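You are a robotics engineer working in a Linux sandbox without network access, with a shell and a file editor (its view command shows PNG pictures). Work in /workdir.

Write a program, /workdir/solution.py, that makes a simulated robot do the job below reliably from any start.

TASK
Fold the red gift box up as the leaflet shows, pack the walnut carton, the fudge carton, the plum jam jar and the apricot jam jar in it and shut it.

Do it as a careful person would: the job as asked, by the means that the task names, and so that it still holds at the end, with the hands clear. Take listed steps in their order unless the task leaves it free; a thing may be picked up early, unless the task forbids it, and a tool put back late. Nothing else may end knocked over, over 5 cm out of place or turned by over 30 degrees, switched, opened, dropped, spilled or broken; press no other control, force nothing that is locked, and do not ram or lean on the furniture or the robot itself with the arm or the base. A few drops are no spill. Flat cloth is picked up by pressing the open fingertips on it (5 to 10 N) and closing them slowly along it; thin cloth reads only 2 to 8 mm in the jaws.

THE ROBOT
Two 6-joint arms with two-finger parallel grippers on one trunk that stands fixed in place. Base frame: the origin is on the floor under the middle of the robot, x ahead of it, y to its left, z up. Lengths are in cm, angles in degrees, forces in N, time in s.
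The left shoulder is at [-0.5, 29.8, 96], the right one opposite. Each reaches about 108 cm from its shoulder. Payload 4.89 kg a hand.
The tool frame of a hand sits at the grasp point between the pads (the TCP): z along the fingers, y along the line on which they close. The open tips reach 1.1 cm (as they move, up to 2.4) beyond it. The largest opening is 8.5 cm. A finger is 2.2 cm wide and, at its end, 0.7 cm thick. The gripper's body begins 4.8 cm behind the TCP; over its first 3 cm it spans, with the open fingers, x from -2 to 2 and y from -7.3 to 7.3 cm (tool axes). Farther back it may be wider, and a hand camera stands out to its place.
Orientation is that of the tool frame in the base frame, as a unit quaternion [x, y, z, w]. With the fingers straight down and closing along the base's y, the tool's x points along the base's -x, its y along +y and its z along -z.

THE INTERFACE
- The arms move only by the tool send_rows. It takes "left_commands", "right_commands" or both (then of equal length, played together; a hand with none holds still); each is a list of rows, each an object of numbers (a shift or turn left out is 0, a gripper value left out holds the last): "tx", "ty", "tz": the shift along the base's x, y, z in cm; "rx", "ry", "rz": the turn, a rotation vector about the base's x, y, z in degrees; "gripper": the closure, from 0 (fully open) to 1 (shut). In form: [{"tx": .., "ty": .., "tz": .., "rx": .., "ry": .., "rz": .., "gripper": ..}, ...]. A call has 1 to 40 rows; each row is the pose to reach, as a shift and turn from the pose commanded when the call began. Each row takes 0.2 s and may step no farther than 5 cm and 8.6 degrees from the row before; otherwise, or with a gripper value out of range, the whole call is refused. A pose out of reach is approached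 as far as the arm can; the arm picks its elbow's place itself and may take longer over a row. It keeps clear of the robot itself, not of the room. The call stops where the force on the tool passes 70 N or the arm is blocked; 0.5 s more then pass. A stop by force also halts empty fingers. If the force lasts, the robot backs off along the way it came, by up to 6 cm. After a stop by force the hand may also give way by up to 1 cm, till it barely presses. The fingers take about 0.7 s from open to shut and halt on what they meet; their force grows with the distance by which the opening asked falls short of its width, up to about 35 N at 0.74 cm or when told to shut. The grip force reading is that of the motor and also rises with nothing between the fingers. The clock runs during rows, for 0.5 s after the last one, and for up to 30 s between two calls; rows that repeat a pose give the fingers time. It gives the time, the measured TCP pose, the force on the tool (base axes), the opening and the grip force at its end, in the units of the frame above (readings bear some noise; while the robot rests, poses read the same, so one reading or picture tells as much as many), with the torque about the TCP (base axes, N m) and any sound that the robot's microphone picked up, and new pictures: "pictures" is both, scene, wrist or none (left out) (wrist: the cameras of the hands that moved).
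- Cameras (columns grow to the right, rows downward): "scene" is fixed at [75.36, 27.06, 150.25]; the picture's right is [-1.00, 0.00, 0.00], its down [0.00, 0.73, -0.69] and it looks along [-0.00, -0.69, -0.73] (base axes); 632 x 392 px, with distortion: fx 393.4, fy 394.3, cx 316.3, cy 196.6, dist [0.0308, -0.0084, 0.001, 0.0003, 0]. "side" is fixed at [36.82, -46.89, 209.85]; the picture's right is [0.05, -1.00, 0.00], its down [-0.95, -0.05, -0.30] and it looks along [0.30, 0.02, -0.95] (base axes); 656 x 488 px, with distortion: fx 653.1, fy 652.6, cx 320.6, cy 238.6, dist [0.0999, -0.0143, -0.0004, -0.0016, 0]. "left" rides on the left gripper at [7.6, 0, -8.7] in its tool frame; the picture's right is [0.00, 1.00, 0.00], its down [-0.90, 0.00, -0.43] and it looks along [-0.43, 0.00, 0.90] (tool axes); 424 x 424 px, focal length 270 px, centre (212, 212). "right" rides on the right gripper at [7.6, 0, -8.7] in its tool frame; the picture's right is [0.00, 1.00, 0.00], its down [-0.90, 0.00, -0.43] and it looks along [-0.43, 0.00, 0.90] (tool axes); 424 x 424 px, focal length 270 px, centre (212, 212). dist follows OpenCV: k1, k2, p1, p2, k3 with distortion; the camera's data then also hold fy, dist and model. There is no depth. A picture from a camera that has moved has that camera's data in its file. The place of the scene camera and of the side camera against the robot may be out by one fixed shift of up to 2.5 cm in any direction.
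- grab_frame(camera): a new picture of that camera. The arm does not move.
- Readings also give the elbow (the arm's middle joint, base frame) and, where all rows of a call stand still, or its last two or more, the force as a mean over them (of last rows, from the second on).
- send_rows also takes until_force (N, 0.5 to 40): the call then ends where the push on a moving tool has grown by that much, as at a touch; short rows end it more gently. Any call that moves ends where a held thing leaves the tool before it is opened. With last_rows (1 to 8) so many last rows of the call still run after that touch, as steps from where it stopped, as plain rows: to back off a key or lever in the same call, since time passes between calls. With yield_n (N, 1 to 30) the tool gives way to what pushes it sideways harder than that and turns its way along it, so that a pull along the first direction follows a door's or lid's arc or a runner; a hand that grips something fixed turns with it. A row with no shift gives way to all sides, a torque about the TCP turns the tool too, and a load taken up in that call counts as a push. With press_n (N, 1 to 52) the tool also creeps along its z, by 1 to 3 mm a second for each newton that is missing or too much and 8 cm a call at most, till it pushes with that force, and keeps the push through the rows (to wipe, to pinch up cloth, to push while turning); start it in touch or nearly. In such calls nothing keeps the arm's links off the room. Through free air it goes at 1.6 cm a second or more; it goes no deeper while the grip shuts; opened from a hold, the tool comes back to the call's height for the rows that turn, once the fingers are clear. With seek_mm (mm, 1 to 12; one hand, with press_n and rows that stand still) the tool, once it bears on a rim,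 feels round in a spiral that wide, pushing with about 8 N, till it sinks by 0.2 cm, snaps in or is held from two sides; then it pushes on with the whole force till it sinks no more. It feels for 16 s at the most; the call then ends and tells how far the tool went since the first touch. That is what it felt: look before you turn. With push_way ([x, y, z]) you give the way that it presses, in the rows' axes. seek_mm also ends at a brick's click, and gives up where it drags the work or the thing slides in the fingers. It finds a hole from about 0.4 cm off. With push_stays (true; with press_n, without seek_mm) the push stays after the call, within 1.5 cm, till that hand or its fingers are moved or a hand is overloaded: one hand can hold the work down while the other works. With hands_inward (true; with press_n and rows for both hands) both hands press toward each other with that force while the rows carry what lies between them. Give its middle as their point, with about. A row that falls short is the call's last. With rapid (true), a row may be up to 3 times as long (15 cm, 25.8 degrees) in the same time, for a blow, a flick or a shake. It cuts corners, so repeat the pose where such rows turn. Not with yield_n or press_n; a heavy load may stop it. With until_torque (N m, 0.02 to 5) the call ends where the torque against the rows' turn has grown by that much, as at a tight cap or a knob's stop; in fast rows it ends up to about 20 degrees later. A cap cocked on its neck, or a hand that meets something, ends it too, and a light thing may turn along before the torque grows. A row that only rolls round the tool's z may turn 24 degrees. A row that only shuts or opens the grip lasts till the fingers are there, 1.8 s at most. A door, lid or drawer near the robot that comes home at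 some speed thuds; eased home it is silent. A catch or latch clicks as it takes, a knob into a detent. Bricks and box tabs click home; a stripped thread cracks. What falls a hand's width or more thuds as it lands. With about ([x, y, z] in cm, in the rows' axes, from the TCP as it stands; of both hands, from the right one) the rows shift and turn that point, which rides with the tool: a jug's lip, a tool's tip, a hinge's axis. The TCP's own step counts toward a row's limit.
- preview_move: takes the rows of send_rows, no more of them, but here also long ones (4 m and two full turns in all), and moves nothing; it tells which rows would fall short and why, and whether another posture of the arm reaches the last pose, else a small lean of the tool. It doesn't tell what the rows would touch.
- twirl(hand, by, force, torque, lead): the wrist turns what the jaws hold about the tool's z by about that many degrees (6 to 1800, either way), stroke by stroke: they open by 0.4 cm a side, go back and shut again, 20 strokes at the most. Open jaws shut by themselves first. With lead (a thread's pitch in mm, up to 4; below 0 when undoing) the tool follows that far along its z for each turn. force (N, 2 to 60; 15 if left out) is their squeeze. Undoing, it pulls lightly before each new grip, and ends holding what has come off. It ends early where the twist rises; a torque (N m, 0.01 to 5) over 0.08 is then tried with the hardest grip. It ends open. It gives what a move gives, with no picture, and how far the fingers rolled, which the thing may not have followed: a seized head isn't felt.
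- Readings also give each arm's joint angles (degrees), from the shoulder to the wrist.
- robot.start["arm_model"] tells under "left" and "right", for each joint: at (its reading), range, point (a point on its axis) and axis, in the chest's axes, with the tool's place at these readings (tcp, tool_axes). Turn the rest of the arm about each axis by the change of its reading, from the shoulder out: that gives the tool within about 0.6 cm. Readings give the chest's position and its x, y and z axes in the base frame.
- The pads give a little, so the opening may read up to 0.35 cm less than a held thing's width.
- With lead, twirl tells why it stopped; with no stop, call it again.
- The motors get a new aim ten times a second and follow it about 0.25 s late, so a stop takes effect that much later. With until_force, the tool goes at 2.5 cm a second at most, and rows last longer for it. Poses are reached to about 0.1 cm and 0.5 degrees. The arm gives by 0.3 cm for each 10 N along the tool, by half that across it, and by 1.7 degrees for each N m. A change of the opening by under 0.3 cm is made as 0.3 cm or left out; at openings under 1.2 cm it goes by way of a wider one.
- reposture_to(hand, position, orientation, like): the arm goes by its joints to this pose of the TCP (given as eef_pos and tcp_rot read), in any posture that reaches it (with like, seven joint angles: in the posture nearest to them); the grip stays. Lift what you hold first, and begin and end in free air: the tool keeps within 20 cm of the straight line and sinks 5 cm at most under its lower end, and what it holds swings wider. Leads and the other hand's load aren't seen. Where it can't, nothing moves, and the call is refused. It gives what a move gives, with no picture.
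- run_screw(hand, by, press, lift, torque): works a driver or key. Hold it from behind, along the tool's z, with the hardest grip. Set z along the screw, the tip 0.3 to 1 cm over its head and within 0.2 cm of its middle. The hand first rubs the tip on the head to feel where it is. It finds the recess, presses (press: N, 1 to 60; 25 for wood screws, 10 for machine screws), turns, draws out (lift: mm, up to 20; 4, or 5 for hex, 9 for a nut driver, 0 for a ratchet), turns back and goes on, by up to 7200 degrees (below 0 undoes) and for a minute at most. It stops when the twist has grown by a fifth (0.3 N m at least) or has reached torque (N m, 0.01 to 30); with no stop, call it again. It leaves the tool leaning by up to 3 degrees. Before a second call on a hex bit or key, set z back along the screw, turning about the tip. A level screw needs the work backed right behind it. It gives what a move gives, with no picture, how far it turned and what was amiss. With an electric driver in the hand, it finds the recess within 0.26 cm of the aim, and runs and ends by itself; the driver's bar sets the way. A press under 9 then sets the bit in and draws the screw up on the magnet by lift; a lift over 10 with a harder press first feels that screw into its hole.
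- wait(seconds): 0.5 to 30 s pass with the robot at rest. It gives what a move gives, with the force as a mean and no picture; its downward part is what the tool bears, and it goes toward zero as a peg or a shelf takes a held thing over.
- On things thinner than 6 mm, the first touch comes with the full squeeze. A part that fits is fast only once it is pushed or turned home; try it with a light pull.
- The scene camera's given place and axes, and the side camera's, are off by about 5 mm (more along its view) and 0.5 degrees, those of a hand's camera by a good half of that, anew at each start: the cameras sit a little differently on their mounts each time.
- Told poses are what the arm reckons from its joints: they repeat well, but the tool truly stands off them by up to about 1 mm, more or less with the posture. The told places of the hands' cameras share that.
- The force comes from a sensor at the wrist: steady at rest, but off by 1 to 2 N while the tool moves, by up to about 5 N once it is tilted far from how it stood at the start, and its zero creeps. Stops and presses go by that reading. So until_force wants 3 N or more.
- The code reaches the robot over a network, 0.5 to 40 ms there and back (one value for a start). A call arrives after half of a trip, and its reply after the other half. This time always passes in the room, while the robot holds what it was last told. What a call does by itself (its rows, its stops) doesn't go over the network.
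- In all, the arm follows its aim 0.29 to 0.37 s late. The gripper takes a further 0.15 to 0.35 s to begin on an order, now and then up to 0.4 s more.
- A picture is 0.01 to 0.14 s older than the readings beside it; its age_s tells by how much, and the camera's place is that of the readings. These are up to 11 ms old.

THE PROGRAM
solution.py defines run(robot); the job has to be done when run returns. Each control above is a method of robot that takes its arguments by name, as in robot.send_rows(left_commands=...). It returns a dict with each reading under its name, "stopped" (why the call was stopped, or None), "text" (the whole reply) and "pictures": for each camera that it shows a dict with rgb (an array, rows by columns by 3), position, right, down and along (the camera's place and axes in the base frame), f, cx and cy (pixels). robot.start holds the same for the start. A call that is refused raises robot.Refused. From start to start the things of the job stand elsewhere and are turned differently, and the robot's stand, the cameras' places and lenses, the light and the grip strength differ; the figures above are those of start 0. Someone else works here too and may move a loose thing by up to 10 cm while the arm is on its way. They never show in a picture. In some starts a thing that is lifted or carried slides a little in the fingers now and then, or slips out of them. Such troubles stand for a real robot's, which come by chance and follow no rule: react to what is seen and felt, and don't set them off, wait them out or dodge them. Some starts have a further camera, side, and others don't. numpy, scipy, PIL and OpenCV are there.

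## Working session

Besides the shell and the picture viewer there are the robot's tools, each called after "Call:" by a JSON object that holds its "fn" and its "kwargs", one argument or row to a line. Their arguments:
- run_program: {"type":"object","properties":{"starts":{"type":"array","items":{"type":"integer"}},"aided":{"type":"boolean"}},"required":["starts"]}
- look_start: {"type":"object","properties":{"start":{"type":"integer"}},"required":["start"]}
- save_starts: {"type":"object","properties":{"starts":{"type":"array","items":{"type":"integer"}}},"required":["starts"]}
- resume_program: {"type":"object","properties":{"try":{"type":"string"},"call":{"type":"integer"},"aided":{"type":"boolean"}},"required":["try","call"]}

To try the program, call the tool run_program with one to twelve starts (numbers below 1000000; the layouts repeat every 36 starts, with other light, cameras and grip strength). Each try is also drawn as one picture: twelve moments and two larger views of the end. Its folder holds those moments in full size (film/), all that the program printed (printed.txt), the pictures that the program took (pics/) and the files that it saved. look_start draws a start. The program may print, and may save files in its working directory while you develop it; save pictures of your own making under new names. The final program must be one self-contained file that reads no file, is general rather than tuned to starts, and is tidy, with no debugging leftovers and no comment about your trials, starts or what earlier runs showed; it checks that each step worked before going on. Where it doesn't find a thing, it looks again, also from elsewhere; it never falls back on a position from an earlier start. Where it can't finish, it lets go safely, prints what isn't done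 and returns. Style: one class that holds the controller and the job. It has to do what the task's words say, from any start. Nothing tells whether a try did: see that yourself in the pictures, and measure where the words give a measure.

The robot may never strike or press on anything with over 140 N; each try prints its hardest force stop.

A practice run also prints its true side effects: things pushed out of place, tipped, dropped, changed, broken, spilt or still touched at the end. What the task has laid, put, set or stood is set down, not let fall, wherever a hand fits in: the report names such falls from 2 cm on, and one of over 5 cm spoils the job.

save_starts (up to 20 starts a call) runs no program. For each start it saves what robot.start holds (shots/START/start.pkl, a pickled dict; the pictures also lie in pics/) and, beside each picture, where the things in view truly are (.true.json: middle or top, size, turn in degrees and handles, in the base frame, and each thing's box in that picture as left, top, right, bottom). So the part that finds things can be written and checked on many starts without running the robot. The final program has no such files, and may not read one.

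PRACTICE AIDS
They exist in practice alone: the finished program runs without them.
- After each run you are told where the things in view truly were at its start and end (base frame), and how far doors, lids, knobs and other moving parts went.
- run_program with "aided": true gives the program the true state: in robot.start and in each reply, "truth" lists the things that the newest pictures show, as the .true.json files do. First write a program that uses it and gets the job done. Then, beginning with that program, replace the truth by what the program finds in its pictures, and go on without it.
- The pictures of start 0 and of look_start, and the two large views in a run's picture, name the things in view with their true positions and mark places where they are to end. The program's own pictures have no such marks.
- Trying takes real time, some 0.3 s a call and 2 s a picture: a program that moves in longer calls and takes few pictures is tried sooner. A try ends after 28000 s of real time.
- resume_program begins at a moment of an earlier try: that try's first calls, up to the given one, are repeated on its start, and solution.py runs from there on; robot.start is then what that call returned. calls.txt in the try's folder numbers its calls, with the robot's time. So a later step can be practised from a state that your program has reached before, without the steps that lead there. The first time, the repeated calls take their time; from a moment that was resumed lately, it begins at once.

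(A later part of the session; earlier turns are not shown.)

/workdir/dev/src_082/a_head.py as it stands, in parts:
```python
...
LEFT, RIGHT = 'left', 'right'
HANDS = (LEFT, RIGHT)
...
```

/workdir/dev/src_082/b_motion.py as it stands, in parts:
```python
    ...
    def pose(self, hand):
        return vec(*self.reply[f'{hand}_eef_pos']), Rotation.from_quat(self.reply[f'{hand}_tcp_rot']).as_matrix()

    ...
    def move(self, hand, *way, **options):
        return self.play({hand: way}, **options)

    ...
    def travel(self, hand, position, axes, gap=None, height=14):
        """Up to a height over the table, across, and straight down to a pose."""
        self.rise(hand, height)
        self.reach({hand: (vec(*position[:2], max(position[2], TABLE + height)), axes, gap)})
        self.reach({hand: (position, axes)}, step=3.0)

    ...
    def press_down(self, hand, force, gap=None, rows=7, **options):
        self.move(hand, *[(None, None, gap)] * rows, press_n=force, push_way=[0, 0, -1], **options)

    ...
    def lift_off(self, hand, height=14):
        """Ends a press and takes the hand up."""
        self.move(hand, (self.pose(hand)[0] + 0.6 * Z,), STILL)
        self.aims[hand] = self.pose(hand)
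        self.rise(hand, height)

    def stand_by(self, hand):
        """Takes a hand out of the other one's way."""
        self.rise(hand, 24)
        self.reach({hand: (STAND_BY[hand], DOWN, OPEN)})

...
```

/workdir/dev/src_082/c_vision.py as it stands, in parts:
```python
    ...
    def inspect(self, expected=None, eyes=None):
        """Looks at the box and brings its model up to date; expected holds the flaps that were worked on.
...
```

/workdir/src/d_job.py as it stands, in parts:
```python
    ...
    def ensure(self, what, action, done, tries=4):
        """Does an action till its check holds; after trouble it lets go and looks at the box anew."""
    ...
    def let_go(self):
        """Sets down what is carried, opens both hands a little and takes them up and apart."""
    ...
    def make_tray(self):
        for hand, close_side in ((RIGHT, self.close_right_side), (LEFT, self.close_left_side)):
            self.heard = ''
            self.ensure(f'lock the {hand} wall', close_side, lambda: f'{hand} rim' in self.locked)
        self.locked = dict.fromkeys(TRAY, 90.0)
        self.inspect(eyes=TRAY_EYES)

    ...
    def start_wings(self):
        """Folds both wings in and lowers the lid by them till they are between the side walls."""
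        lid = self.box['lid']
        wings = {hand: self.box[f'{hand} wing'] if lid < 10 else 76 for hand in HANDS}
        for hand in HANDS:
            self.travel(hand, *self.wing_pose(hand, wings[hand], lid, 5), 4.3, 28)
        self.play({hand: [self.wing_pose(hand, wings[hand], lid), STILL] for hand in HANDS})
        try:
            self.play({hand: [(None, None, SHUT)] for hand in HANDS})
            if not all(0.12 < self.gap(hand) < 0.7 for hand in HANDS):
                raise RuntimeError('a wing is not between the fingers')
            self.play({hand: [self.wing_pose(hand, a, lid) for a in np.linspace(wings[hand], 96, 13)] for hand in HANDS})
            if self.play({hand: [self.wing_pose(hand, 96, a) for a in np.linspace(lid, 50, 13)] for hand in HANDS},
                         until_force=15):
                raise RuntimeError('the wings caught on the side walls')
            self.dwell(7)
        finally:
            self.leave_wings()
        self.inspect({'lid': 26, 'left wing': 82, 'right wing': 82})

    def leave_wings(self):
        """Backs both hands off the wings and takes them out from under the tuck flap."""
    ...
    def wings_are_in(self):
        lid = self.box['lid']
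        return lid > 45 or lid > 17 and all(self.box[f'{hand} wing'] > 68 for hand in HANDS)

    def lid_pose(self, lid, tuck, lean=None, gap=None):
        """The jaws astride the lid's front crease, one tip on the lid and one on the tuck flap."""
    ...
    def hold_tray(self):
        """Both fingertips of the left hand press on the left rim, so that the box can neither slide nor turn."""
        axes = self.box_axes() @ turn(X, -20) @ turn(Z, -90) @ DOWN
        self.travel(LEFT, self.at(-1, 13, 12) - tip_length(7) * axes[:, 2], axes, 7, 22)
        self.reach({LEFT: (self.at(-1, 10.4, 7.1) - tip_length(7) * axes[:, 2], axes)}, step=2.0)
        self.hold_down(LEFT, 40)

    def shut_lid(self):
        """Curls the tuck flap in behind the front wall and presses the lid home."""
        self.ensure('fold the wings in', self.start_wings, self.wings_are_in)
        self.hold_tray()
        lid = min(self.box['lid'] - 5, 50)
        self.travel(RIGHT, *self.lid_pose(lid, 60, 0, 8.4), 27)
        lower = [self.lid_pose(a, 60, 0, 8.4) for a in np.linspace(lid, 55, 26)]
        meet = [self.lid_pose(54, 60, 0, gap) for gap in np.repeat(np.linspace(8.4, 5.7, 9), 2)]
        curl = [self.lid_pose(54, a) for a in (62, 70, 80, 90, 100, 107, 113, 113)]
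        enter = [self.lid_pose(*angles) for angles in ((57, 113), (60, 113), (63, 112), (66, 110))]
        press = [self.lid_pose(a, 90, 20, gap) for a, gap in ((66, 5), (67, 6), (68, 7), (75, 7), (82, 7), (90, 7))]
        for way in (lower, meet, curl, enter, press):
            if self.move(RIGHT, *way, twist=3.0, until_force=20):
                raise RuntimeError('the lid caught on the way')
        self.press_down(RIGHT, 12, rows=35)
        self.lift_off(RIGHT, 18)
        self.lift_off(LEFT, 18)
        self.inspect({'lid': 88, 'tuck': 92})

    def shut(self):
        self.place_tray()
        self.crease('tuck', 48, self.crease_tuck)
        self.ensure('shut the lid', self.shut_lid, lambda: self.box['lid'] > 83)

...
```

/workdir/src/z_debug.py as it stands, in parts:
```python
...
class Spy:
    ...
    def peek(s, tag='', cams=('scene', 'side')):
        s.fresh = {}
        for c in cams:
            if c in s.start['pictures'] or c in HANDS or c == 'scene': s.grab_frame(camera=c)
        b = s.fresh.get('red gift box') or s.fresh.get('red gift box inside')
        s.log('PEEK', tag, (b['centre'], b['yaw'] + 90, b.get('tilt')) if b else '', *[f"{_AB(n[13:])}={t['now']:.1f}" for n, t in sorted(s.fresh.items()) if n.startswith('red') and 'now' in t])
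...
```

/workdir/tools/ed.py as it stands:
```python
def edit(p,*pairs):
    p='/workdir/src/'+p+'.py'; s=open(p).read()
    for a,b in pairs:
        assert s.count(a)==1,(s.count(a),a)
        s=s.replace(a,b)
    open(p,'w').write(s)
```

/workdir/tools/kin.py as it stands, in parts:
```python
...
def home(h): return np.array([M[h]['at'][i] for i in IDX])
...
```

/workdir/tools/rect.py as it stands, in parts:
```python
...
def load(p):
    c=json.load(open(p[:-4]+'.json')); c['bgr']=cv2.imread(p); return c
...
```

```bash
cd /workdir; for d in runs/06[38]_* runs/073_* ; do [ -f $d/log.txt ] && (echo -n "$d "; grep SEE $d/log.txt | tail -2 | cut -c1-150 | tr '\n' '|'; echo); done; cat tools/build.py; ls dev
```

```text
runs/063_start200 #528 946s SEE 0.81 [ 73.15 -21.94   0.41]  lid=29 t=60 lw=85 rw=96|#550 1002s SEE 0.82 [ 73.   -22.13  -0.74]  lid=93 t=85 lw=85 rw=96|
runs/063_start201 #540 932s SEE 0.80 [ 73.27 -21.94   0.38]  lid=29 t=61 lw=85 rw=96|#566 989s SEE 0.94 [ 73.35 -21.99   0.42]  lid=96 t=84 lw=85 rw=96|
runs/063_start202 #14 20s SEE 0.89 [ 79.24 -33.82  -3.02] |
runs/063_start203 #496 902s SEE 0.84 [ 73.27 -21.9    0.16]  lid=29 t=58 lw=84 rw=98|#522 963s SEE 0.91 [ 73.3  -21.9    0.32]  lid=95 t=84 lw=84 rw=98|
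runs/063_start204 #500 910s SEE 0.76 [ 73.22 -21.89  -0.04]  lid=28 t=60 lw=85 rw=96|#522 965s SEE 0.82 [ 73.27 -21.94  -0.33]  lid=94 t=84 lw=85 rw=96|
runs/063_start205 #508 933s SEE 0.80 [ 73.07 -21.93   0.5 ]  lid=29 t=59 lw=86 rw=96|#534 993s SEE 0.88 [ 73.06 -22.13  -0.31]  lid=94 t=85 lw=86 rw=96|
runs/063_start206 #529 911s SEE 0.76 [ 73.39 -21.84   0.44]  lid=27 t=60 lw=83 rw=96|#555 970s SEE 0.87 [ 73.38 -21.96  -0.27]  lid=94 t=84 lw=83 rw=96|
runs/063_start207 #75 100s SEE 0.91 [ 73.65 -31.21  19.89] |#88 113s SEE 0.91 [ 73.65 -31.22  19.87] |
runs/063_start208 #535 939s SEE 0.78 [ 73.02 -22.01  -0.07]  lid=33 t=58 lw=89 rw=104|#557 992s SEE 0.86 [ 73.12 -22.04  -0.03]  lid=93 t=85 lw=89 rw=104|
runs/063_start209 #510 937s SEE 0.79 [ 73.17 -21.87  -0.28]  lid=28 t=61 lw=86 rw=95|#532 991s SEE 0.91 [ 73.27 -21.92  -0.11]  lid=94 t=84 lw=86 rw=95|
runs/063_start210 #520 906s SEE 0.74 [ 73.3  -21.92   0.28]  lid=28 t=58 lw=84 rw=96|#544 961s SEE 0.93 [ 73.38 -21.98   0.44]  lid=96 t=84 lw=84 rw=96|
runs/063_start211 #528 924s SEE 0.74 [ 73.26 -21.95  -0.27]  lid=28 t=59 lw=85 rw=95|#550 978s SEE 0.88 [ 73.15 -22.13  -1.34]  lid=94 t=85 lw=85 rw=95|
runs/068_start202 #517 948s SEE 0.80 [ 73.24 -22.09   0.75]  lid=28 t=60 lw=84 rw=90|#539 1002s SEE 0.92 [ 73.25 -22.18   0.42]  lid=96 t=84 lw=84 rw=90|
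runs/068_start207 #548 964s SEE 0.91 [ 73.3  -21.99   0.69]  lid=27 t=61 lw=85 rw=88|#570 1021s SEE 0.91 [ 73.43 -22.08   0.75]  lid=96 t=84 lw=85 rw=88|
runs/068_start212 #528 918s SEE 0.83 [ 73.41 -22.03   1.41]  lid=27 t=58 lw=84 rw=97|#554 974s SEE 0.87 [ 73.46 -22.06   1.03]  lid=96 t=83 lw=84 rw=97|
runs/068_start213 #565 1002s SEE 0.83 [ 73.15 -22.08   0.53]  lid=33 t=59 lw=86 rw=97|#587 1056s SEE 0.92 [ 73.24 -22.13   0.38]  lid=94 t=85 lw=86 rw=97|
runs/068_start214 #505 900s SEE 0.77 [ 73.38 -21.94   0.42]  lid=27 t=60 lw=84 rw=97|#527 954s SEE 0.83 [ 73.33 -21.98  -0.23]  lid=95 t=85 lw=84 rw=97|
runs/068_start215 #509 941s SEE 0.79 [ 73.26 -22.13   0.77]  lid=28 t=60 lw=84 rw=97|#531 995s SEE 0.92 [ 73.36 -22.19   0.64]  lid=97 t=83 lw=84 rw=97|
runs/068_start216 #498 917s SEE 0.82 [ 73.31 -22.04   0.73]  lid=30 t=58 lw=85 rw=98|#520 972s SEE 0.90 [ 73.47 -22.17   0.43]  lid=91 t=92 lw=85 rw=98|
runs/068_start217 #512 896s SEE 0.82 [ 73.07 -21.91   1.08]  lid=28 t=59 lw=84 rw=98|#536 951s SEE 0.92 [ 73.13 -21.93   1.19]  lid=94 t=85 lw=84 rw=98|
runs/073_start222 #516 949s SEE 0.78 [ 73.06 -21.98   0.95]  lid=28 t=59 lw=86 rw=96|#540 1006s SEE 0.89 [ 73.13 -22.03   0.9 ]  lid=94 t=85 lw=86 rw=96|
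runs/073_start226 #498 896s SEE 0.76 [ 72.95 -21.85  -0.21]  lid=28 t=59 lw=83 rw=96|#520 950s SEE 0.84 [ 73.04 -21.89  -0.08]  lid=95 t=84 lw=83 rw=96|
runs/073_start228 #516 913s SEE 0.78 [ 73.25 -21.77  -1.28]  lid=29 t=60 lw=84 rw=96|#538 967s SEE 0.80 [ 73.35 -21.78  -0.96]  lid=92 t=85 lw=84 rw=96|
"""build.py [final] | build.py resume RUN CALL 'code'"""
import sys,pickle,py_compile
S=lambda n:open(f'/workdir/src/{n}.py').read()
src=''.join(S(n) for n in('a_head','b_motion','c_vision','d_job'))
import re,ast,builtins,symtable
init=src[src.index('def __init__'):]; init=init[:init.index('\n\n')]
known=set(re.findall(r'    def (\w+)',src))|set(re.findall(r'self\.(\w+) =',init)); used=set(re.findall(r'self\.(\w+)',src))
if used-known: sys.exit(f'UNKNOWN ATTR {used-known}')
if known-used-{'run','__init__'}: print('unused:',{k for k in known-used-{'run','__init__'} if len(re.findall(r'\b'+k+r'\b',src))<2})
def walk(t):
    yield from (x.get_name() for x in t.get_symbols() if x.is_global() and x.is_referenced())
    for c in t.get_children(): yield from walk(c)
top=symtable.symtable(src,'s','exec'); g={x.get_name() for x in top.get_symbols() if x.is_assigned() or x.is_imported() or x.is_namespace()}
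ref=set(walk(top))
if ref-g-set(dir(builtins)): sys.exit(f'UNKNOWN NAME {ref-g-set(dir(builtins))}')
if g-ref-{'run'}: print('unused globals:',g-ref-{'run'})
if sys.argv[1:2]==['resume']:
    st=pickle.load(open(f'/workdir/runs/{sys.argv[2]}/states.pkl','rb')); c=int(sys.argv[3])
    src+=f"\nRESUME={dict(call=c,state=st[max(k for k in st if k<=c)],code=sys.argv[4])!r}\n"
if sys.argv[1:2]!=['final']: src+=S('z_debug')
open('/workdir/solution.py','w').write(src); py_compile.compile('/workdir/solution.py',doraise=True)
e1.py
e10.py
e11.py
e12.py
e13.py
e14.py
e15.py
e16.py
e17.py
e18.py
e19.py
e2.py
e20.py
e3.py
e4.py
e5.py
e6.py
e7.py
e8.py
e9.py
faults1.py
faults2.py
final_072.py
job.py
lib.py
src_061
src_062
src_068
src_072
src_082
tell.py
x1.py
x2.py
x3.py
x4.py
x5.py
```

```bash
cd /workdir; for s in 128 130; do echo "=== $s"; awk '/> shut( |$)/{p=1} p' runs/082_start$s/log.txt | grep -E " > |SEE|PEEK|!!|INJ|STOP" | cut -c1-190 | head -34; done; awk '/> shut( |$)/{p=1} p' runs/082_start129/log.txt | grep -E " > |SEE|PEEK|!!|INJ|STOP" | cut -c1-190 | head -8; cat dev/x5.py
```

```text
=== 128
#594 1082s > shut
#595 1083s > crease_tuck
#599 1088s   . {'until_force': 3} r[4] [ 79.59 -25.02 101.01] F[-0.1 -0.1  1.4] g0.0 STOP stopped in row 4 (right hand): the force on the tool changed by as much as was asked; the 
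#608 1107s SEE 0.86 [ 73.1  -21.9    0.31] ([72.9, -21.9], 0.0)  t=58/61
#608 1107s > shut_lid
#608 1107s > start_wings
#616 1121s INJECT start_wings 1 of 1
#617 1122s   .  l[1] [79.46 -8.35 90.03] F[ 0.1 -0.7 -0.5] g0.32 r[1] [ 79.38 -35.37  90.01] F[-1.2 -1.3  1.5] g0.29 STOP injected stop
#620 1128s !! start_wings the arm met something
#620 1128s > let_go
#629 1142s SEE 0.82 [ 73.17 -21.95   0.55] ([73.0, -21.9], 0.0)  t=58/61
#630 1146s > start_wings
#647 1186s SEE 0.86 [ 73.4  -21.89   0.29] ([73.3, -21.9], 0.0)  lid=28/26 t=60/61 lw=90/83 rw=98/83
#657 1218s INJECT shut_lid 2 of 14
#658 1219s   . {'until_force': 20} r[2] [ 67.87 -21.9   85.02] F[-0.1 -0.8  0.6] g4.96 (lF[-4.  0. 39.]) STOP injected stop
#658 1219s !! shut_lid the arm met something
#658 1219s > let_go
#665 1234s   .  l[6] [ 72.24 -10.62  89.41] F[ 0.3 -0.5 -1. ] g8.52 STOP stopped in row 3 (left hand): the held thing left the tool; the commanded pose is now the 
#670 1243s SEE 0.81 [ 73.46 -21.94   0.49] ([73.4, -21.9], 0.0)  lid=107/64 t=77/104 lw=85/88 rw=98/88
=== 130
#576 1007s > shut
#577 1008s > crease_tuck
#581 1013s   . {'until_force': 3} r[4] [ 79.48 -24.97 101.06] F[0.9 0.3 0.4] g0.0 STOP stopped in row 4 (right hand): the force on the tool changed by as much as was asked; the 
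#588 1030s SEE 0.85 [ 73.09 -21.96   0.06] ([73.0, -22.0], 0.0)  t=61/62
#588 1030s > shut_lid
#588 1030s > start_wings
#595 1042s INJECT start_wings 1 of 3
#596 1043s   .  l[1] [79.7  -7.05 92.15] F[-0.2 -0.7 -0.3] g4.24 r[1] [ 79.62 -36.93  92.27] F[ 0.6 -0.1  0.5] g4.33 STOP injected stop
#596 1043s !! start_wings the arm met something
#596 1043s > let_go
#607 1060s SEE 0.81 [ 73.08 -21.94  -0.03] ([73.0, -22.0], 0.0)  t=61/62
#608 1063s > start_wings
#625 1103s SEE 0.76 [ 73.23 -21.86  -0.77] ([73.2, -21.9], -1.0)  lid=28/26 t=61/61 lw=85/83 rw=96/83
#634 1131s INJECT shut_lid 2 of 4
#635 1132s   . {'until_force': 20} r[2] [ 68.15 -21.78  85.99] F[-2.7 -0.7  4.1] g3.89 (lF[-4.  1. 39.]) STOP injected stop
#635 1132s !! shut_lid the arm met something
#635 1132s > let_go
#642 1148s   .  l[6] [ 72.29 -10.64  88.64] F[ 0.1 -0.7 -1. ] g8.53 STOP stopped in row 3 (left hand): the held thing left the tool; the commanded pose is now the 
#649 1158s SEE 0.85 [ 73.23 -21.91  -1.32] ([73.3, -21.9], -1.0)  lid=43/42 t=62/64 lw=60/88 rw=97/88
#650 1162s > shut_lid
#650 1162s > start_wings
#659 1180s !! start_wings a wing is not between the fingers
#659 1180s > let_go
#670 1195s SEE 0.91 [ 69.96 -14.96 -13.04] ([70.0, -15.0], -13.0)  lid=39/38 t=61/63 lw=31/87 rw=97/87
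#671 1198s > start_wings
#678 1213s !! start_wings a pose was out of reach
#678 1213s > let_go
#691 1231s SEE 0.75 [ 67.26 -16.76 -24.33] ([67.3, -16.8], -24.0)  lid=17/18 t=17/51 lw=53/56 rw=57/55
#692 1234s > start_wings
#698 1244s   .  l[1] [70.44 -7.14 88.3 ] F[ 0.5 -0.7 -0.5] g0.36 r[1] [ 62.09 -25.29  88.28] F[-1.1 -1.1  2.2] g0.0 STOP stopped in row 1 (right hand): the held thing left the tool; the comm
#702 1251s !! start_wings a wing is not between the fingers
#702 1251s > let_go
#713 1264s SEE 0.87 [ 68.93 -17.6  -12.74] ([68.9, -17.6], -13.0)  lid=21/22 t=31/51 lw=56/57 rw=55/56
#714 1267s > start_wings
#536 938s > shut
#537 940s > crease_tuck
#541 945s   . {'until_force': 3} r[4] [ 79.48 -24.87 101.16] F[0.8 1.1 0.6] g0.0 STOP stopped in row 4 (right hand): the force on the tool changed by as much as was asked; the 
#548 961s SEE 0.74 [ 73.13 -21.85   0.11] ([72.9, -21.9], 0.0)  t=61/62
#548 961s > shut_lid
#548 961s > start_wings
#556 979s INJECT start_wings 8 of 13
#557 982s   . {'until_force': 15} l[8] [ 70.55 -13.66  86.57] F[ 0.8 -2.   1.5] g0.33 r[8] [ 70.5  -30.08  86.66] F[ 1.2 -1.4  3.1] g0.26 STOP injected stop
self=g
self.place_tray()
name='walnut carton'
lean=self.pick(name,14)
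gate=self.at(0.4,-24,0)
outside,axes=self.grasp_pose(name,vec(*gate[:2],self.box['yaw']),lean)
near=outside+17.6*Y
self.carry(name,(self.aims[RIGHT][0]+5*Z,),(outside+5*Z,axes),(outside+9*Z,),(near+9*Z,))
self.carrying=False
self.move(RIGHT,(None,None,6.0),STILL,STILL)
self.rise(RIGHT,24)
r.peek('dropped',cams=('right','scene')); r.log(r.truth[name])
self.pack()
```

```bash
cd /workdir; PYTHONPATH=tools python3 - <<'E'
from ed import edit
edit('d_job',
("""        lid = self.box['lid']
        wings = {hand: self.box[f'{hand} wing'] if lid < 10 else 76 for hand in HANDS}
""","""        lid, wings = self.box['lid'], {hand: min(self.box[f'{hand} wing'], 76) for hand in HANDS}
"""),
("return lid > 45 or lid > 17","return lid > 35 or lid > 17"),
("""    def shut_lid(self):
        \"\"\"Curls the tuck flap in behind the front wall and presses the lid home.\"\"\"
        self.ensure('fold the wings in', self.start_wings, self.wings_are_in)
        self.hold_tray()
        lid = min(self.box['lid'] - 5, 50)
        self.travel(RIGHT, *self.lid_pose(lid, 60, 0, 8.4), 27)
        lower = [self.lid_pose(a, 60, 0, 8.4) for a in np.linspace(lid, 55, 26)]
        meet = [self.lid_pose(54, 60, 0, gap) for gap in np.repeat(np.linspace(8.4, 5.7, 9), 2)]
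        curl = [self.lid_pose(54, a) for a in (62, 70, 80, 90, 100, 107, 113, 113)]
        enter = [self.lid_pose(*angles) for angles in ((57, 113), (60, 113), (63, 112), (66, 110))]
        press = [self.lid_pose(a, 90, 20, gap) for a, gap in ((66, 5), (67, 6), (68, 7), (75, 7), (82, 7), (90, 7))]
        for way in (lower, meet, curl, enter, press):
            if self.move(RIGHT, *way, twist=3.0, until_force=20):
                raise RuntimeError('the lid caught on the way')
        self.press_down(RIGHT, 12, rows=35)
        self.lift_off(RIGHT, 18)
        self.lift_off(LEFT, 18)
        self.inspect({'lid': 88, 'tuck': 92})
""","""    def lead_lid(self, way):
        if self.move(RIGHT, *way, twist=3.0, until_force=20):
            raise RuntimeError('the lid caught on the way')

    def tuck_in(self):
        \"\"\"Lowers the lid, curls the tuck flap under it and leads the flap's edge in behind the front wall.\"\"\"
        lid = min(self.box['lid'] - 5, 50)
        self.travel(RIGHT, *self.lid_pose(lid, 60, 0, 8.4), 27)
        self.lead_lid([self.lid_pose(a, 60, 0, 8.4) for a in np.linspace(lid, 55, 26)])
        self.lead_lid([self.lid_pose(54, 60, 0, gap) for gap in np.repeat(np.linspace(8.4, 5.7, 9), 2)])
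        self.lead_lid([self.lid_pose(54, a) for a in (62, 70, 80, 90, 100, 107, 113, 113)])
        self.lead_lid([self.lid_pose(*angles) for angles in ((57, 113), (60, 113), (63, 112), (66, 110))])
        self.box.update(lid=64, tuck=104)

    def shut_lid(self):
        \"\"\"Tucks the lid in and presses it home, which the hand feels by its height.\"\"\"
        self.ensure('fold the wings in', self.start_wings, self.wings_are_in, 2)
        self.hold_tray()
        press = [self.lid_pose(a, 90, 20, gap) for a, gap in ((66, 5), (67, 6), (68, 7), (75, 7), (82, 7), (90, 7))]
        if self.box['lid'] < 58:
            self.tuck_in()
            self.lead_lid(press)
        else:
            self.travel(RIGHT, *self.lid_pose(55, 90, 20, 7), 27)
            self.lead_lid(press[2:])
        self.press_down(RIGHT, 12, rows=35)
        self.lid_pressed = self.pose(RIGHT)[0][2] < press[-1][0][2]
        self.lift_off(RIGHT, 18)
        self.lift_off(LEFT, 18)
        self.inspect({'lid': 88, 'tuck': 92})
"""),
("self.shut_lid, lambda: self.box['lid'] > 83)","self.shut_lid, lambda: self.lid_pressed and self.box['lid'] > 83, 3)"))
edit('b_motion',("        self.heard = ''\n\n","        self.lid_pressed = False\n        self.heard = ''\n\n"))
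E
cat > dev/x6.py <<'E'
g.lid_pressed=False
g.box.update(lid=64,tuck=104) if RESUME['call'] in (652,658) else None
g.pressing={LEFT:40} if RESUME['call'] in (652,658,635) else {}
g.leave_wings() if RESUME['call']==557 else None
g.let_go()
g.inspect(dict(zip(['lid','tuck','left wing','right wing'],map(g.box.get,['lid','tuck','left wing','right wing']))))
g.stand_by(LEFT)
g.ensure('shut the lid', g.shut_lid, lambda g=g: g.lid_pressed and g.box['lid'] > 83, 3)
r.peek('end')
E
python3 - <<'E'
import pickle
for s,c in((127,652),(128,658),(129,557),(130,635)):
    st=pickle.load(open(f'/workdir/runs/082_start{s}/states.pkl','rb')); k=max(k for k in st if k<=c); d=pickle.loads(st[k]); print(s,k,{a:round(float(d['box'][a])) for a in('x','y','yaw','lid','tuck','left wing','right wing')},d['pressing'])
E
python3 tools/build.py resume 082_start127 652 "$(cat dev/x6.py)"
```

```text
127 652 {'x': 73, 'y': -22, 'yaw': 3, 'lid': 27, 'tuck': 60, 'left wing': 84, 'right wing': 98} {'left': 40}
128 658 {'x': 73, 'y': -22, 'yaw': 0, 'lid': 28, 'tuck': 60, 'left wing': 90, 'right wing': 98} {'left': 40}
129 548 {'x': 73, 'y': -22, 'yaw': 0, 'lid': -1, 'tuck': 61, 'left wing': -1, 'right wing': 0} {}
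130 635 {'x': 73, 'y': -22, 'yaw': -1, 'lid': 28, 'tuck': 61, 'left wing': 85, 'right wing': 96} {'left': 40}
unused: set()
```

Call:
{"fn": "resume_program", "kwargs": {
  "try": "082_start127",
  "call": 652,
  "aided": true
}}

```text
start 127: the program ran to its end; ended at 1208 s after 34 calls; force stops 0; side effects: none; picture: runs/083_start127/film.png
truly, at the start (base frame, cm): red gift box middle [72.6, -30.6, 74.1], turned -108.0 degrees; walnut carton middle [103.0, -18.1, 75.1], turned -109.0 degrees; red gift box inside top [73.0, -30.7, 74.3], turned -108.0 degrees; fudge carton middle [91.6, -55.6, 75.1], turned -88.0 degrees; plum jam jar middle [70.0, 0.6, 76.0], turned -116.0 degrees; apricot jam jar middle [80.8, -60.4, 76.0], turned -129.0 degrees; red gift box right front ear middle [60.0, -39.4, 74.1], turned to -0.0 degrees (shut 90.0, open 0.0); red gift box right inner wall middle [66.3, -50.0, 74.1], turned to 0.0 degrees (shut 90.0, open 0.0); red gift box right wall top middle [67.4, -46.6, 74.1], turned to 0.0 degrees (shut 90.0, open 0.0); red gift box right outer wall middle [68.6, -43.1, 74.1], turned to 0.0 degrees (shut 90.0, open 0.0); red gift box front wall middle [63.6, -27.7, 74.1], turned to 0.0 degrees (shut 90.0, open 0.0); red gift box left front ear middle [67.5, -16.1, 74.1], turned to -0.0 degrees (shut 90.0, open 0.0); jar lid middle [72.5, 12.0, 75.3], turned 0.0 degrees; red gift box left inner wall middle [78.9, -11.2, 74.1], turned to 0.0 degrees (shut 90.0, open 0.0); red gift box left wall top middle [77.8, -14.6, 74.1], turned to 0.0 degrees (shut 90.0, open 0.0); red gift box right back ear middle [77.7, -45.1, 74.1], turned to 0.0 degrees (shut 90.0, open 0.0)
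truly, at the end (base frame, cm): red gift box middle [72.5, -22.3, 74.1], turned -88.0 degrees; walnut carton middle [72.6, -17.2, 75.4], turned -86.0 degrees; fudge carton middle [73.3, -27.8, 75.4], turned -88.0 degrees; plum jam jar middle [75.9, -22.3, 76.3], turned -145.0 degrees; apricot jam jar middle [70.6, -22.5, 76.3], turned -128.0 degrees; red gift box left wall top middle [72.2, -12.8, 80.7], turned to 94.7 degrees (shut 90.0, open 0.0); red gift box right wall top middle [72.9, -31.9, 80.7], turned to 91.7 degrees (shut 90.0, open 0.0); red gift box left lid wing middle [72.3, -13.6, 78.1], turned to 88.1 degrees (shut 90.0, open 0.0); red gift box lid middle [72.6, -22.3, 80.5], turned to 91.1 degrees (shut 90.0, open 0.0); red gift box left outer wall middle [72.2, -12.5, 77.5], turned to 89.6 degrees (shut 90.0, open 0.0); red gift box left inner wall middle [72.2, -13.2, 77.4], turned to 85.6 degrees (shut 90.0, open 0.0); red gift box left front ear middle [68.8, -13.0, 77.4], turned to 89.5 degrees (shut 90.0, open 0.0); red gift box front wall middle [66.4, -22.6, 77.4], turned to 89.3 degrees (shut 90.0, open 0.0); red gift box tuck flap middle [66.7, -22.6, 77.3], turned to 88.5 degrees (shut 90.0, open 0.0); red gift box right front ear middle [69.4, -32.0, 77.4], turned to 89.5 degrees (shut 90.0, open 0.0); red gift box right lid wing middle [72.9, -31.1, 78.1], turned to 89.1 degrees (shut 90.0, open 0.0)
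truly, parts that move: red gift box right front ear turns from 90 (shut) to 0 (open) degrees: -0 at the start, -0 to 114.3 on the way, 89.5 at the end; red gift box right inner wall turns from 90 (shut) to 0 (open) degrees: 0 at the start, 0 to 102.3 on the way, 87.6 at the end; red gift box right wall top turns from 90 (shut) to 0 (open) degrees: 0 at the start, -0.1 to 99.5 on the way, 91.7 at the end; red gift box right outer wall turns from 90 (shut) to 0 (open) degrees: 0 at the start, -0.1 to 104.5 on the way, 89.6 at the end; red gift box front wall turns from 90 (shut) to 0 (open) degrees: 0 at the start, 0 to 104.8 on the way, 89.3 at the end; red gift box left front ear turns from 90 (shut) to 0 (open) degrees: -0 at the start, -0 to 112.4 on the way, 89.5 at the end; red gift box left inner wall turns from 90 (shut) to 0 (open) degrees: 0 at the start, 0 to 109.8 on the way, 85.6 at the end; red gift box left wall top turns from 90 (shut) to 0 (open) degrees: 0 at the start, 0 to 99.4 on the way, 94.7 at the end
```

```bash
cd /workdir; grep -E " > |SEE|PEEK|!!|INJ|press_n.: 12" runs/083_start127/log.txt | cut -c1-180; python3 tools/build.py resume 082_start129 557 "$(cat dev/x6.py)"
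```

```text
#652 0s > let_go
#664 1166s SEE 0.93 [ 72.58 -22.42   2.58] ([72.5, -22.3], 2.0)  lid=65/64 t=103/104 lw=84/88 rw=98/88
#665 1169s > shut_lid
#673 1193s   . {'press_n': 12} r[35] [ 65.43 -22.65  80.61] F[-2.  -1.1 12.2] g7.2 (lF[-5.  0. 39.]) 
#685 1207s SEE 0.93 [ 72.65 -22.43   2.55] ([72.5, -22.3], 2.0)  lid=95/91 t=84/88 lw=84/88 rw=98/89
#686 1207s PEEK end ([72.5, -22.3, 74.1], 2.0, 0) fw=89.3 lfe=89.5 liw=85.6 lw=88.1 low=89.6 lr=94.7 lid=91.1 rfe=89.5 rw=89.1 rr=91.7 t=88.5
unused: set()
```

Call:
{"fn": "resume_program", "kwargs": {
  "try": "082_start129",
  "call": 557,
  "aided": true
}}

```text
start 129: the program ran to its end; ended at 1093 s after 55 calls; force stops 0; side effects: none; picture: runs/084_start129/film.png
truly, at the start (base frame, cm): red gift box middle [73.3, -30.6, 74.1], turned -79.0 degrees; walnut carton middle [87.3, -6.7, 75.1], turned -71.0 degrees; red gift box inside top [73.7, -30.6, 74.3], turned -79.0 degrees; fudge carton middle [91.9, -52.4, 75.1], turned -79.0 degrees; plum jam jar middle [82.4, 1.5, 76.0], turned -117.0 degrees; apricot jam jar middle [68.4, -55.9, 76.0], turned -74.0 degrees; red gift box left inner wall middle [69.5, -10.6, 74.1], turned to 0.0 degrees (shut 90.0, open 0.0); red gift box left wall top middle [70.2, -14.1, 74.1], turned to 0.0 degrees (shut 90.0, open 0.0); red gift box left front ear middle [61.9, -20.3, 74.1], turned to -0.0 degrees (shut 90.0, open 0.0); jar lid middle [72.5, 12.0, 75.3], turned 0.0 degrees; red gift box left outer wall middle [70.9, -17.7, 74.1], turned to 0.0 degrees (shut 90.0, open 0.0); red gift box front wall middle [64.0, -32.4, 74.1], turned to 0.0 degrees (shut 90.0, open 0.0); red gift box left back ear middle [80.2, -16.9, 74.1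], turned to 0.0 degrees (shut 90.0, open 0.0); airlock cap middle [83.5, 8.5, 74.8], turned 0.0 degrees; red gift box right front ear middle [66.4, -44.4, 74.1], turned to -0.0 degrees (shut 90.0, open 0.0); sauerkraut jar middle [77.5, 27.0, 80.2], turned -90.0 degrees
truly, at the end (base frame, cm): red gift box middle [72.6, -22.0, 74.1], turned -92.0 degrees; red gift box inside top [73.0, -22.1, 74.3], turned -92.0 degrees; fudge carton middle [72.6, -27.3, 75.4], turned -93.0 degrees; plum jam jar middle [75.9, -22.2, 76.3], turned -148.0 degrees; apricot jam jar middle [70.0, -22.0, 76.3], turned -76.0 degrees; red gift box left wall top middle [73.0, -12.5, 80.7], turned to 92.1 degrees (shut 90.0, open 0.0); red gift box right wall top middle [72.2, -31.6, 80.8], turned to 85.2 degrees (shut 90.0, open 0.0); red gift box lid middle [72.7, -22.1, 80.5], turned to 91.1 degrees (shut 90.0, open 0.0); red gift box left lid wing middle [73.1, -13.3, 78.1], turned to 88.0 degrees (shut 90.0, open 0.0); red gift box left outer wall middle [73.1, -12.2, 77.5], turned to 89.6 degrees (shut 90.0, open 0.0); red gift box left inner wall middle [73.0, -12.9, 77.5], turned to 88.3 degrees (shut 90.0, open 0.0); red gift box left front ear middle [69.6, -12.4, 77.4], turned to 89.5 degrees (shut 90.0, open 0.0); red gift box left back ear middle [76.4, -12.7, 77.3], turned to 89.6 degrees (shut 90.0, open 0.0); red gift box front wall middle [66.5, -21.8, 77.4], turned to 89.2 degrees (shut 90.0, open 0.0); red gift box right front ear middle [68.8, -31.4, 77.4], turned to 89.5 degrees (shut 90.0, open 0.0); red gift box tuck flap middle [66.8, -21.8, 77.3], turned to 88.5 degrees (shut 90.0, open 0.0)
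truly, parts that move: red gift box left inner wall turns from 90 (shut) to 0 (open) degrees: 0 at the start, 0 to 109.8 on the way, 88.3 at the end; red gift box left wall top turns from 90 (shut) to 0 (open) degrees: 0 at the start, -0.1 to 99.2 on the way, 92.1 at the end; red gift box left front ear turns from 90 (shut) to 0 (open) degrees: -0 at the start, -0 to 114.7 on the way, 89.5 at the end; red gift box left outer wall turns from 90 (shut) to 0 (open) degrees: 0 at the start, -0.1 to 105.5 on the way, 89.6 at the end; red gift box front wall turns from 90 (shut) to 0 (open) degrees: 0 at the start, 0 to 104.6 on the way, 89.2 at the end; red gift box left back ear turns from 90 (shut) to 0 (open) degrees: 0 at the start, 0 to 109.3 on the way, 89.6 at the end; red gift box right front ear turns from 90 (shut) to 0 (open) degrees: -0 at the start, -0 to 112.6 on the way, 89.5 at the end; red gift box right inner wall turns from 90 (shut) to 0 (open) degrees: 0 at the start, 0 to 105.1 on the way, 94.2 at the end
```

```bash
cd /workdir; grep -E " > |SEE|PEEK|!!|INJ|press_n.: 12" runs/084_start129/log.txt | cut -c1-180; python3 tools/build.py resume 082_start130 635 "$(cat dev/x6.py)"
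```

```text
#560 988s > let_go
#571 1001s SEE 0.90 [ 72.49 -21.87  -0.63] ([72.2, -21.8], -1.0)  lid=13/11 t=59/62 lw=52/53 rw=55/53
#572 1004s > shut_lid
#572 1004s > start_wings
#589 1039s SEE 0.81 [ 72.47 -21.88  -1.38] ([72.3, -21.9], -1.0)  lid=33/31 t=60/62 lw=89/86 rw=96/86
#601 1081s   . {'press_n': 12} r[35] [ 65.37 -21.65  80.72] F[-0.8 -0.6 11.7] g7.1 (lF[-5.  2. 39.]) 
#611 1092s SEE 0.87 [ 72.78 -22.08  -2.11] ([72.6, -22.0], -2.0)  lid=91/91 t=92/88 lw=89/88 rw=96/89
#612 1092s PEEK end ([72.6, -22.0, 74.1], -2.0, 0) fw=89.2 lbe=89.6 lfe=89.5 liw=88.3 lw=88.0 low=89.6 lr=92.1 lid=91.1 rfe=89.5 rr=85.2 t=88.5
unused: set()
```

Call:
{"fn": "resume_program", "kwargs": {
  "try": "082_start130",
  "call": 635,
  "aided": true
}}

```text
start 130: the program ran to its end; ended at 1214 s after 37 calls; force stops 0; side effects: none; picture: runs/085_start130/film.png
truly, at the start (base frame, cm): red gift box middle [79.2, -33.7, 74.1], turned -93.0 degrees; walnut carton middle [98.5, -11.5, 75.1], turned -66.0 degrees; red gift box inside top [79.6, -33.7, 74.3], turned -93.0 degrees; fudge carton middle [90.4, -53.7, 75.1], turned -68.0 degrees; plum jam jar middle [70.7, 1.0, 76.0], turned -127.0 degrees; apricot jam jar middle [68.3, -59.4, 76.0], turned -78.0 degrees; jar lid middle [72.5, 12.0, 75.3], turned 0.0 degrees; red gift box right front ear middle [69.2, -45.5, 74.1], turned to -0.0 degrees (shut 90.0, open 0.0); airlock cap middle [83.5, 8.5, 74.8], turned 0.0 degrees; red gift box right inner wall middle [78.1, -54.1, 74.1], turned to 0.0 degrees (shut 90.0, open 0.0); red gift box right wall top middle [78.3, -50.5, 74.1], turned to 0.0 degrees (shut 90.0, open 0.0); airlock float middle [83.5, 15.5, 75.7], turned 0.0 degrees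; red gift box right outer wall middle [78.5, -46.9, 74.1], turned to 0.0 degrees (shut 90.0, open 0.0); sauerkraut jar middle [77.5, 27.0, 80.2], turned -90.0 degrees; red gift box front wall middle [69.8, -33.2, 74.1], turned to 0.0 degrees (shut 90.0, open 0.0); red gift box left inner wall middle [80.2, -13.4, 74.1], turned to 0.0 degrees (shut 90.0, open 0.0)
truly, at the end (base frame, cm): red gift box middle [73.7, -22.4, 74.1], turned -92.0 degrees; walnut carton middle [74.0, -17.1, 75.4], turned -92.0 degrees; red gift box inside top [74.1, -22.4, 74.3], turned -92.0 degrees; fudge carton middle [73.9, -27.7, 75.4], turned -93.0 degrees; plum jam jar middle [76.9, -22.5, 76.3], turned -163.0 degrees; apricot jam jar middle [71.5, -22.3, 76.3], turned -79.0 degrees; red gift box left wall top middle [73.9, -12.9, 80.7], turned to 91.9 degrees (shut 90.0, open 0.0); red gift box right wall top middle [73.4, -31.9, 80.7], turned to 91.3 degrees (shut 90.0, open 0.0); red gift box lid middle [73.7, -22.4, 80.5], turned to 91.1 degrees (shut 90.0, open 0.0); red gift box left lid wing middle [74.0, -13.6, 78.1], turned to 88.1 degrees (shut 90.0, open 0.0); red gift box left outer wall middle [73.9, -12.5, 77.5], turned to 89.6 degrees (shut 90.0, open 0.0); red gift box left inner wall middle [73.9, -13.2, 77.5], turned to 88.4 degrees (shut 90.0, open 0.0); red gift box left front ear middle [70.5, -12.8, 77.4], turned to 89.5 degrees (shut 90.0, open 0.0); red gift box left back ear middle [77.3, -13.0, 77.3], turned to 89.6 degrees (shut 90.0, open 0.0); red gift box front wall middle [67.5, -22.2, 77.4], turned to 89.3 degrees (shut 90.0, open 0.0); red gift box tuck flap middle [67.8, -22.2, 77.3], turned to 88.5 degrees (shut 90.0, open 0.0)
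truly, parts that move: red gift box right front ear turns from 90 (shut) to 0 (open) degrees: -0 at the start, -0 to 143.3 on the way, 89.5 at the end; red gift box right inner wall turns from 90 (shut) to 0 (open) degrees: 0 at the start, 0 to 110.3 on the way, 87.8 at the end; red gift box right wall top turns from 90 (shut) to 0 (open) degrees: 0 at the start, -0.1 to 99.5 on the way, 91.3 at the end; red gift box right outer wall turns from 90 (shut) to 0 (open) degrees: 0 at the start, -0.1 to 113 on the way, 89.6 at the end; red gift box front wall turns from 90 (shut) to 0 (open) degrees: 0 at the start, 0 to 105.8 on the way, 89.3 at the end; red gift box left inner wall turns from 90 (shut) to 0 (open) degrees: 0 at the start, 0 to 105.1 on the way, 88.4 at the end; red gift box left front ear turns from 90 (shut) to 0 (open) degrees: -0 at the start, -0 to 110.4 on the way, 89.5 at the end; red gift box left wall top turns from 90 (shut) to 0 (open) degrees: 0 at the start, -0.2 to 99.4 on the way, 91.9 at the end
```

```bash
cd /workdir; grep -E " > |SEE|PEEK|!!|INJ|press_n.: 12" runs/085_start130/log.txt | cut -c1-180
```

```text
#635 0s > let_go
#647 1156s SEE 0.84 [ 73.23 -21.9   -1.41] ([73.3, -21.9], -1.0)  lid=43/42 t=62/64 lw=61/88 rw=97/88
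#648 1159s > shut_lid
#660 1201s   . {'press_n': 12} r[35] [ 66.11 -21.67  80.54] F[-1.4 -0.8 11.6] g7.2 (lF[-4.  1. 39.]) 
#671 1213s SEE 0.84 [ 73.63 -22.37  -1.39] ([73.7, -22.4], -2.0)  lid=85/91 t=91/88 lw=68/88 rw=97/89
#672 1213s PEEK end ([73.7, -22.4, 74.1], -2.0, 0) fw=89.3 lbe=89.6 lfe=89.5 liw=88.4 lw=88.1 low=89.6 lr=91.9 lid=91.1 rr=91.3 t=88.5
```

```bash
cd /workdir; cp -r src dev/src_085; python3 tools/build.py final; cp solution.py dev/final_086.py; wc -l solution.py; awk 'length>124' solution.py; grep -nE "truth|pickle|open\(|print\(|debug|start [0-9]" solution.py
```

```text
unused: set()
1261 solution.py
        self.ensure('square up the blank', self.square_up, lambda: self.in_place(WORK_PLACE) and self.box['front wall'] > 42)
1253:                print(f'Stopped: {error}. Not done: {", ".join(name for name, _ in steps[index:])}.')
1257:        print('The gift box is folded, packed and shut.')
```

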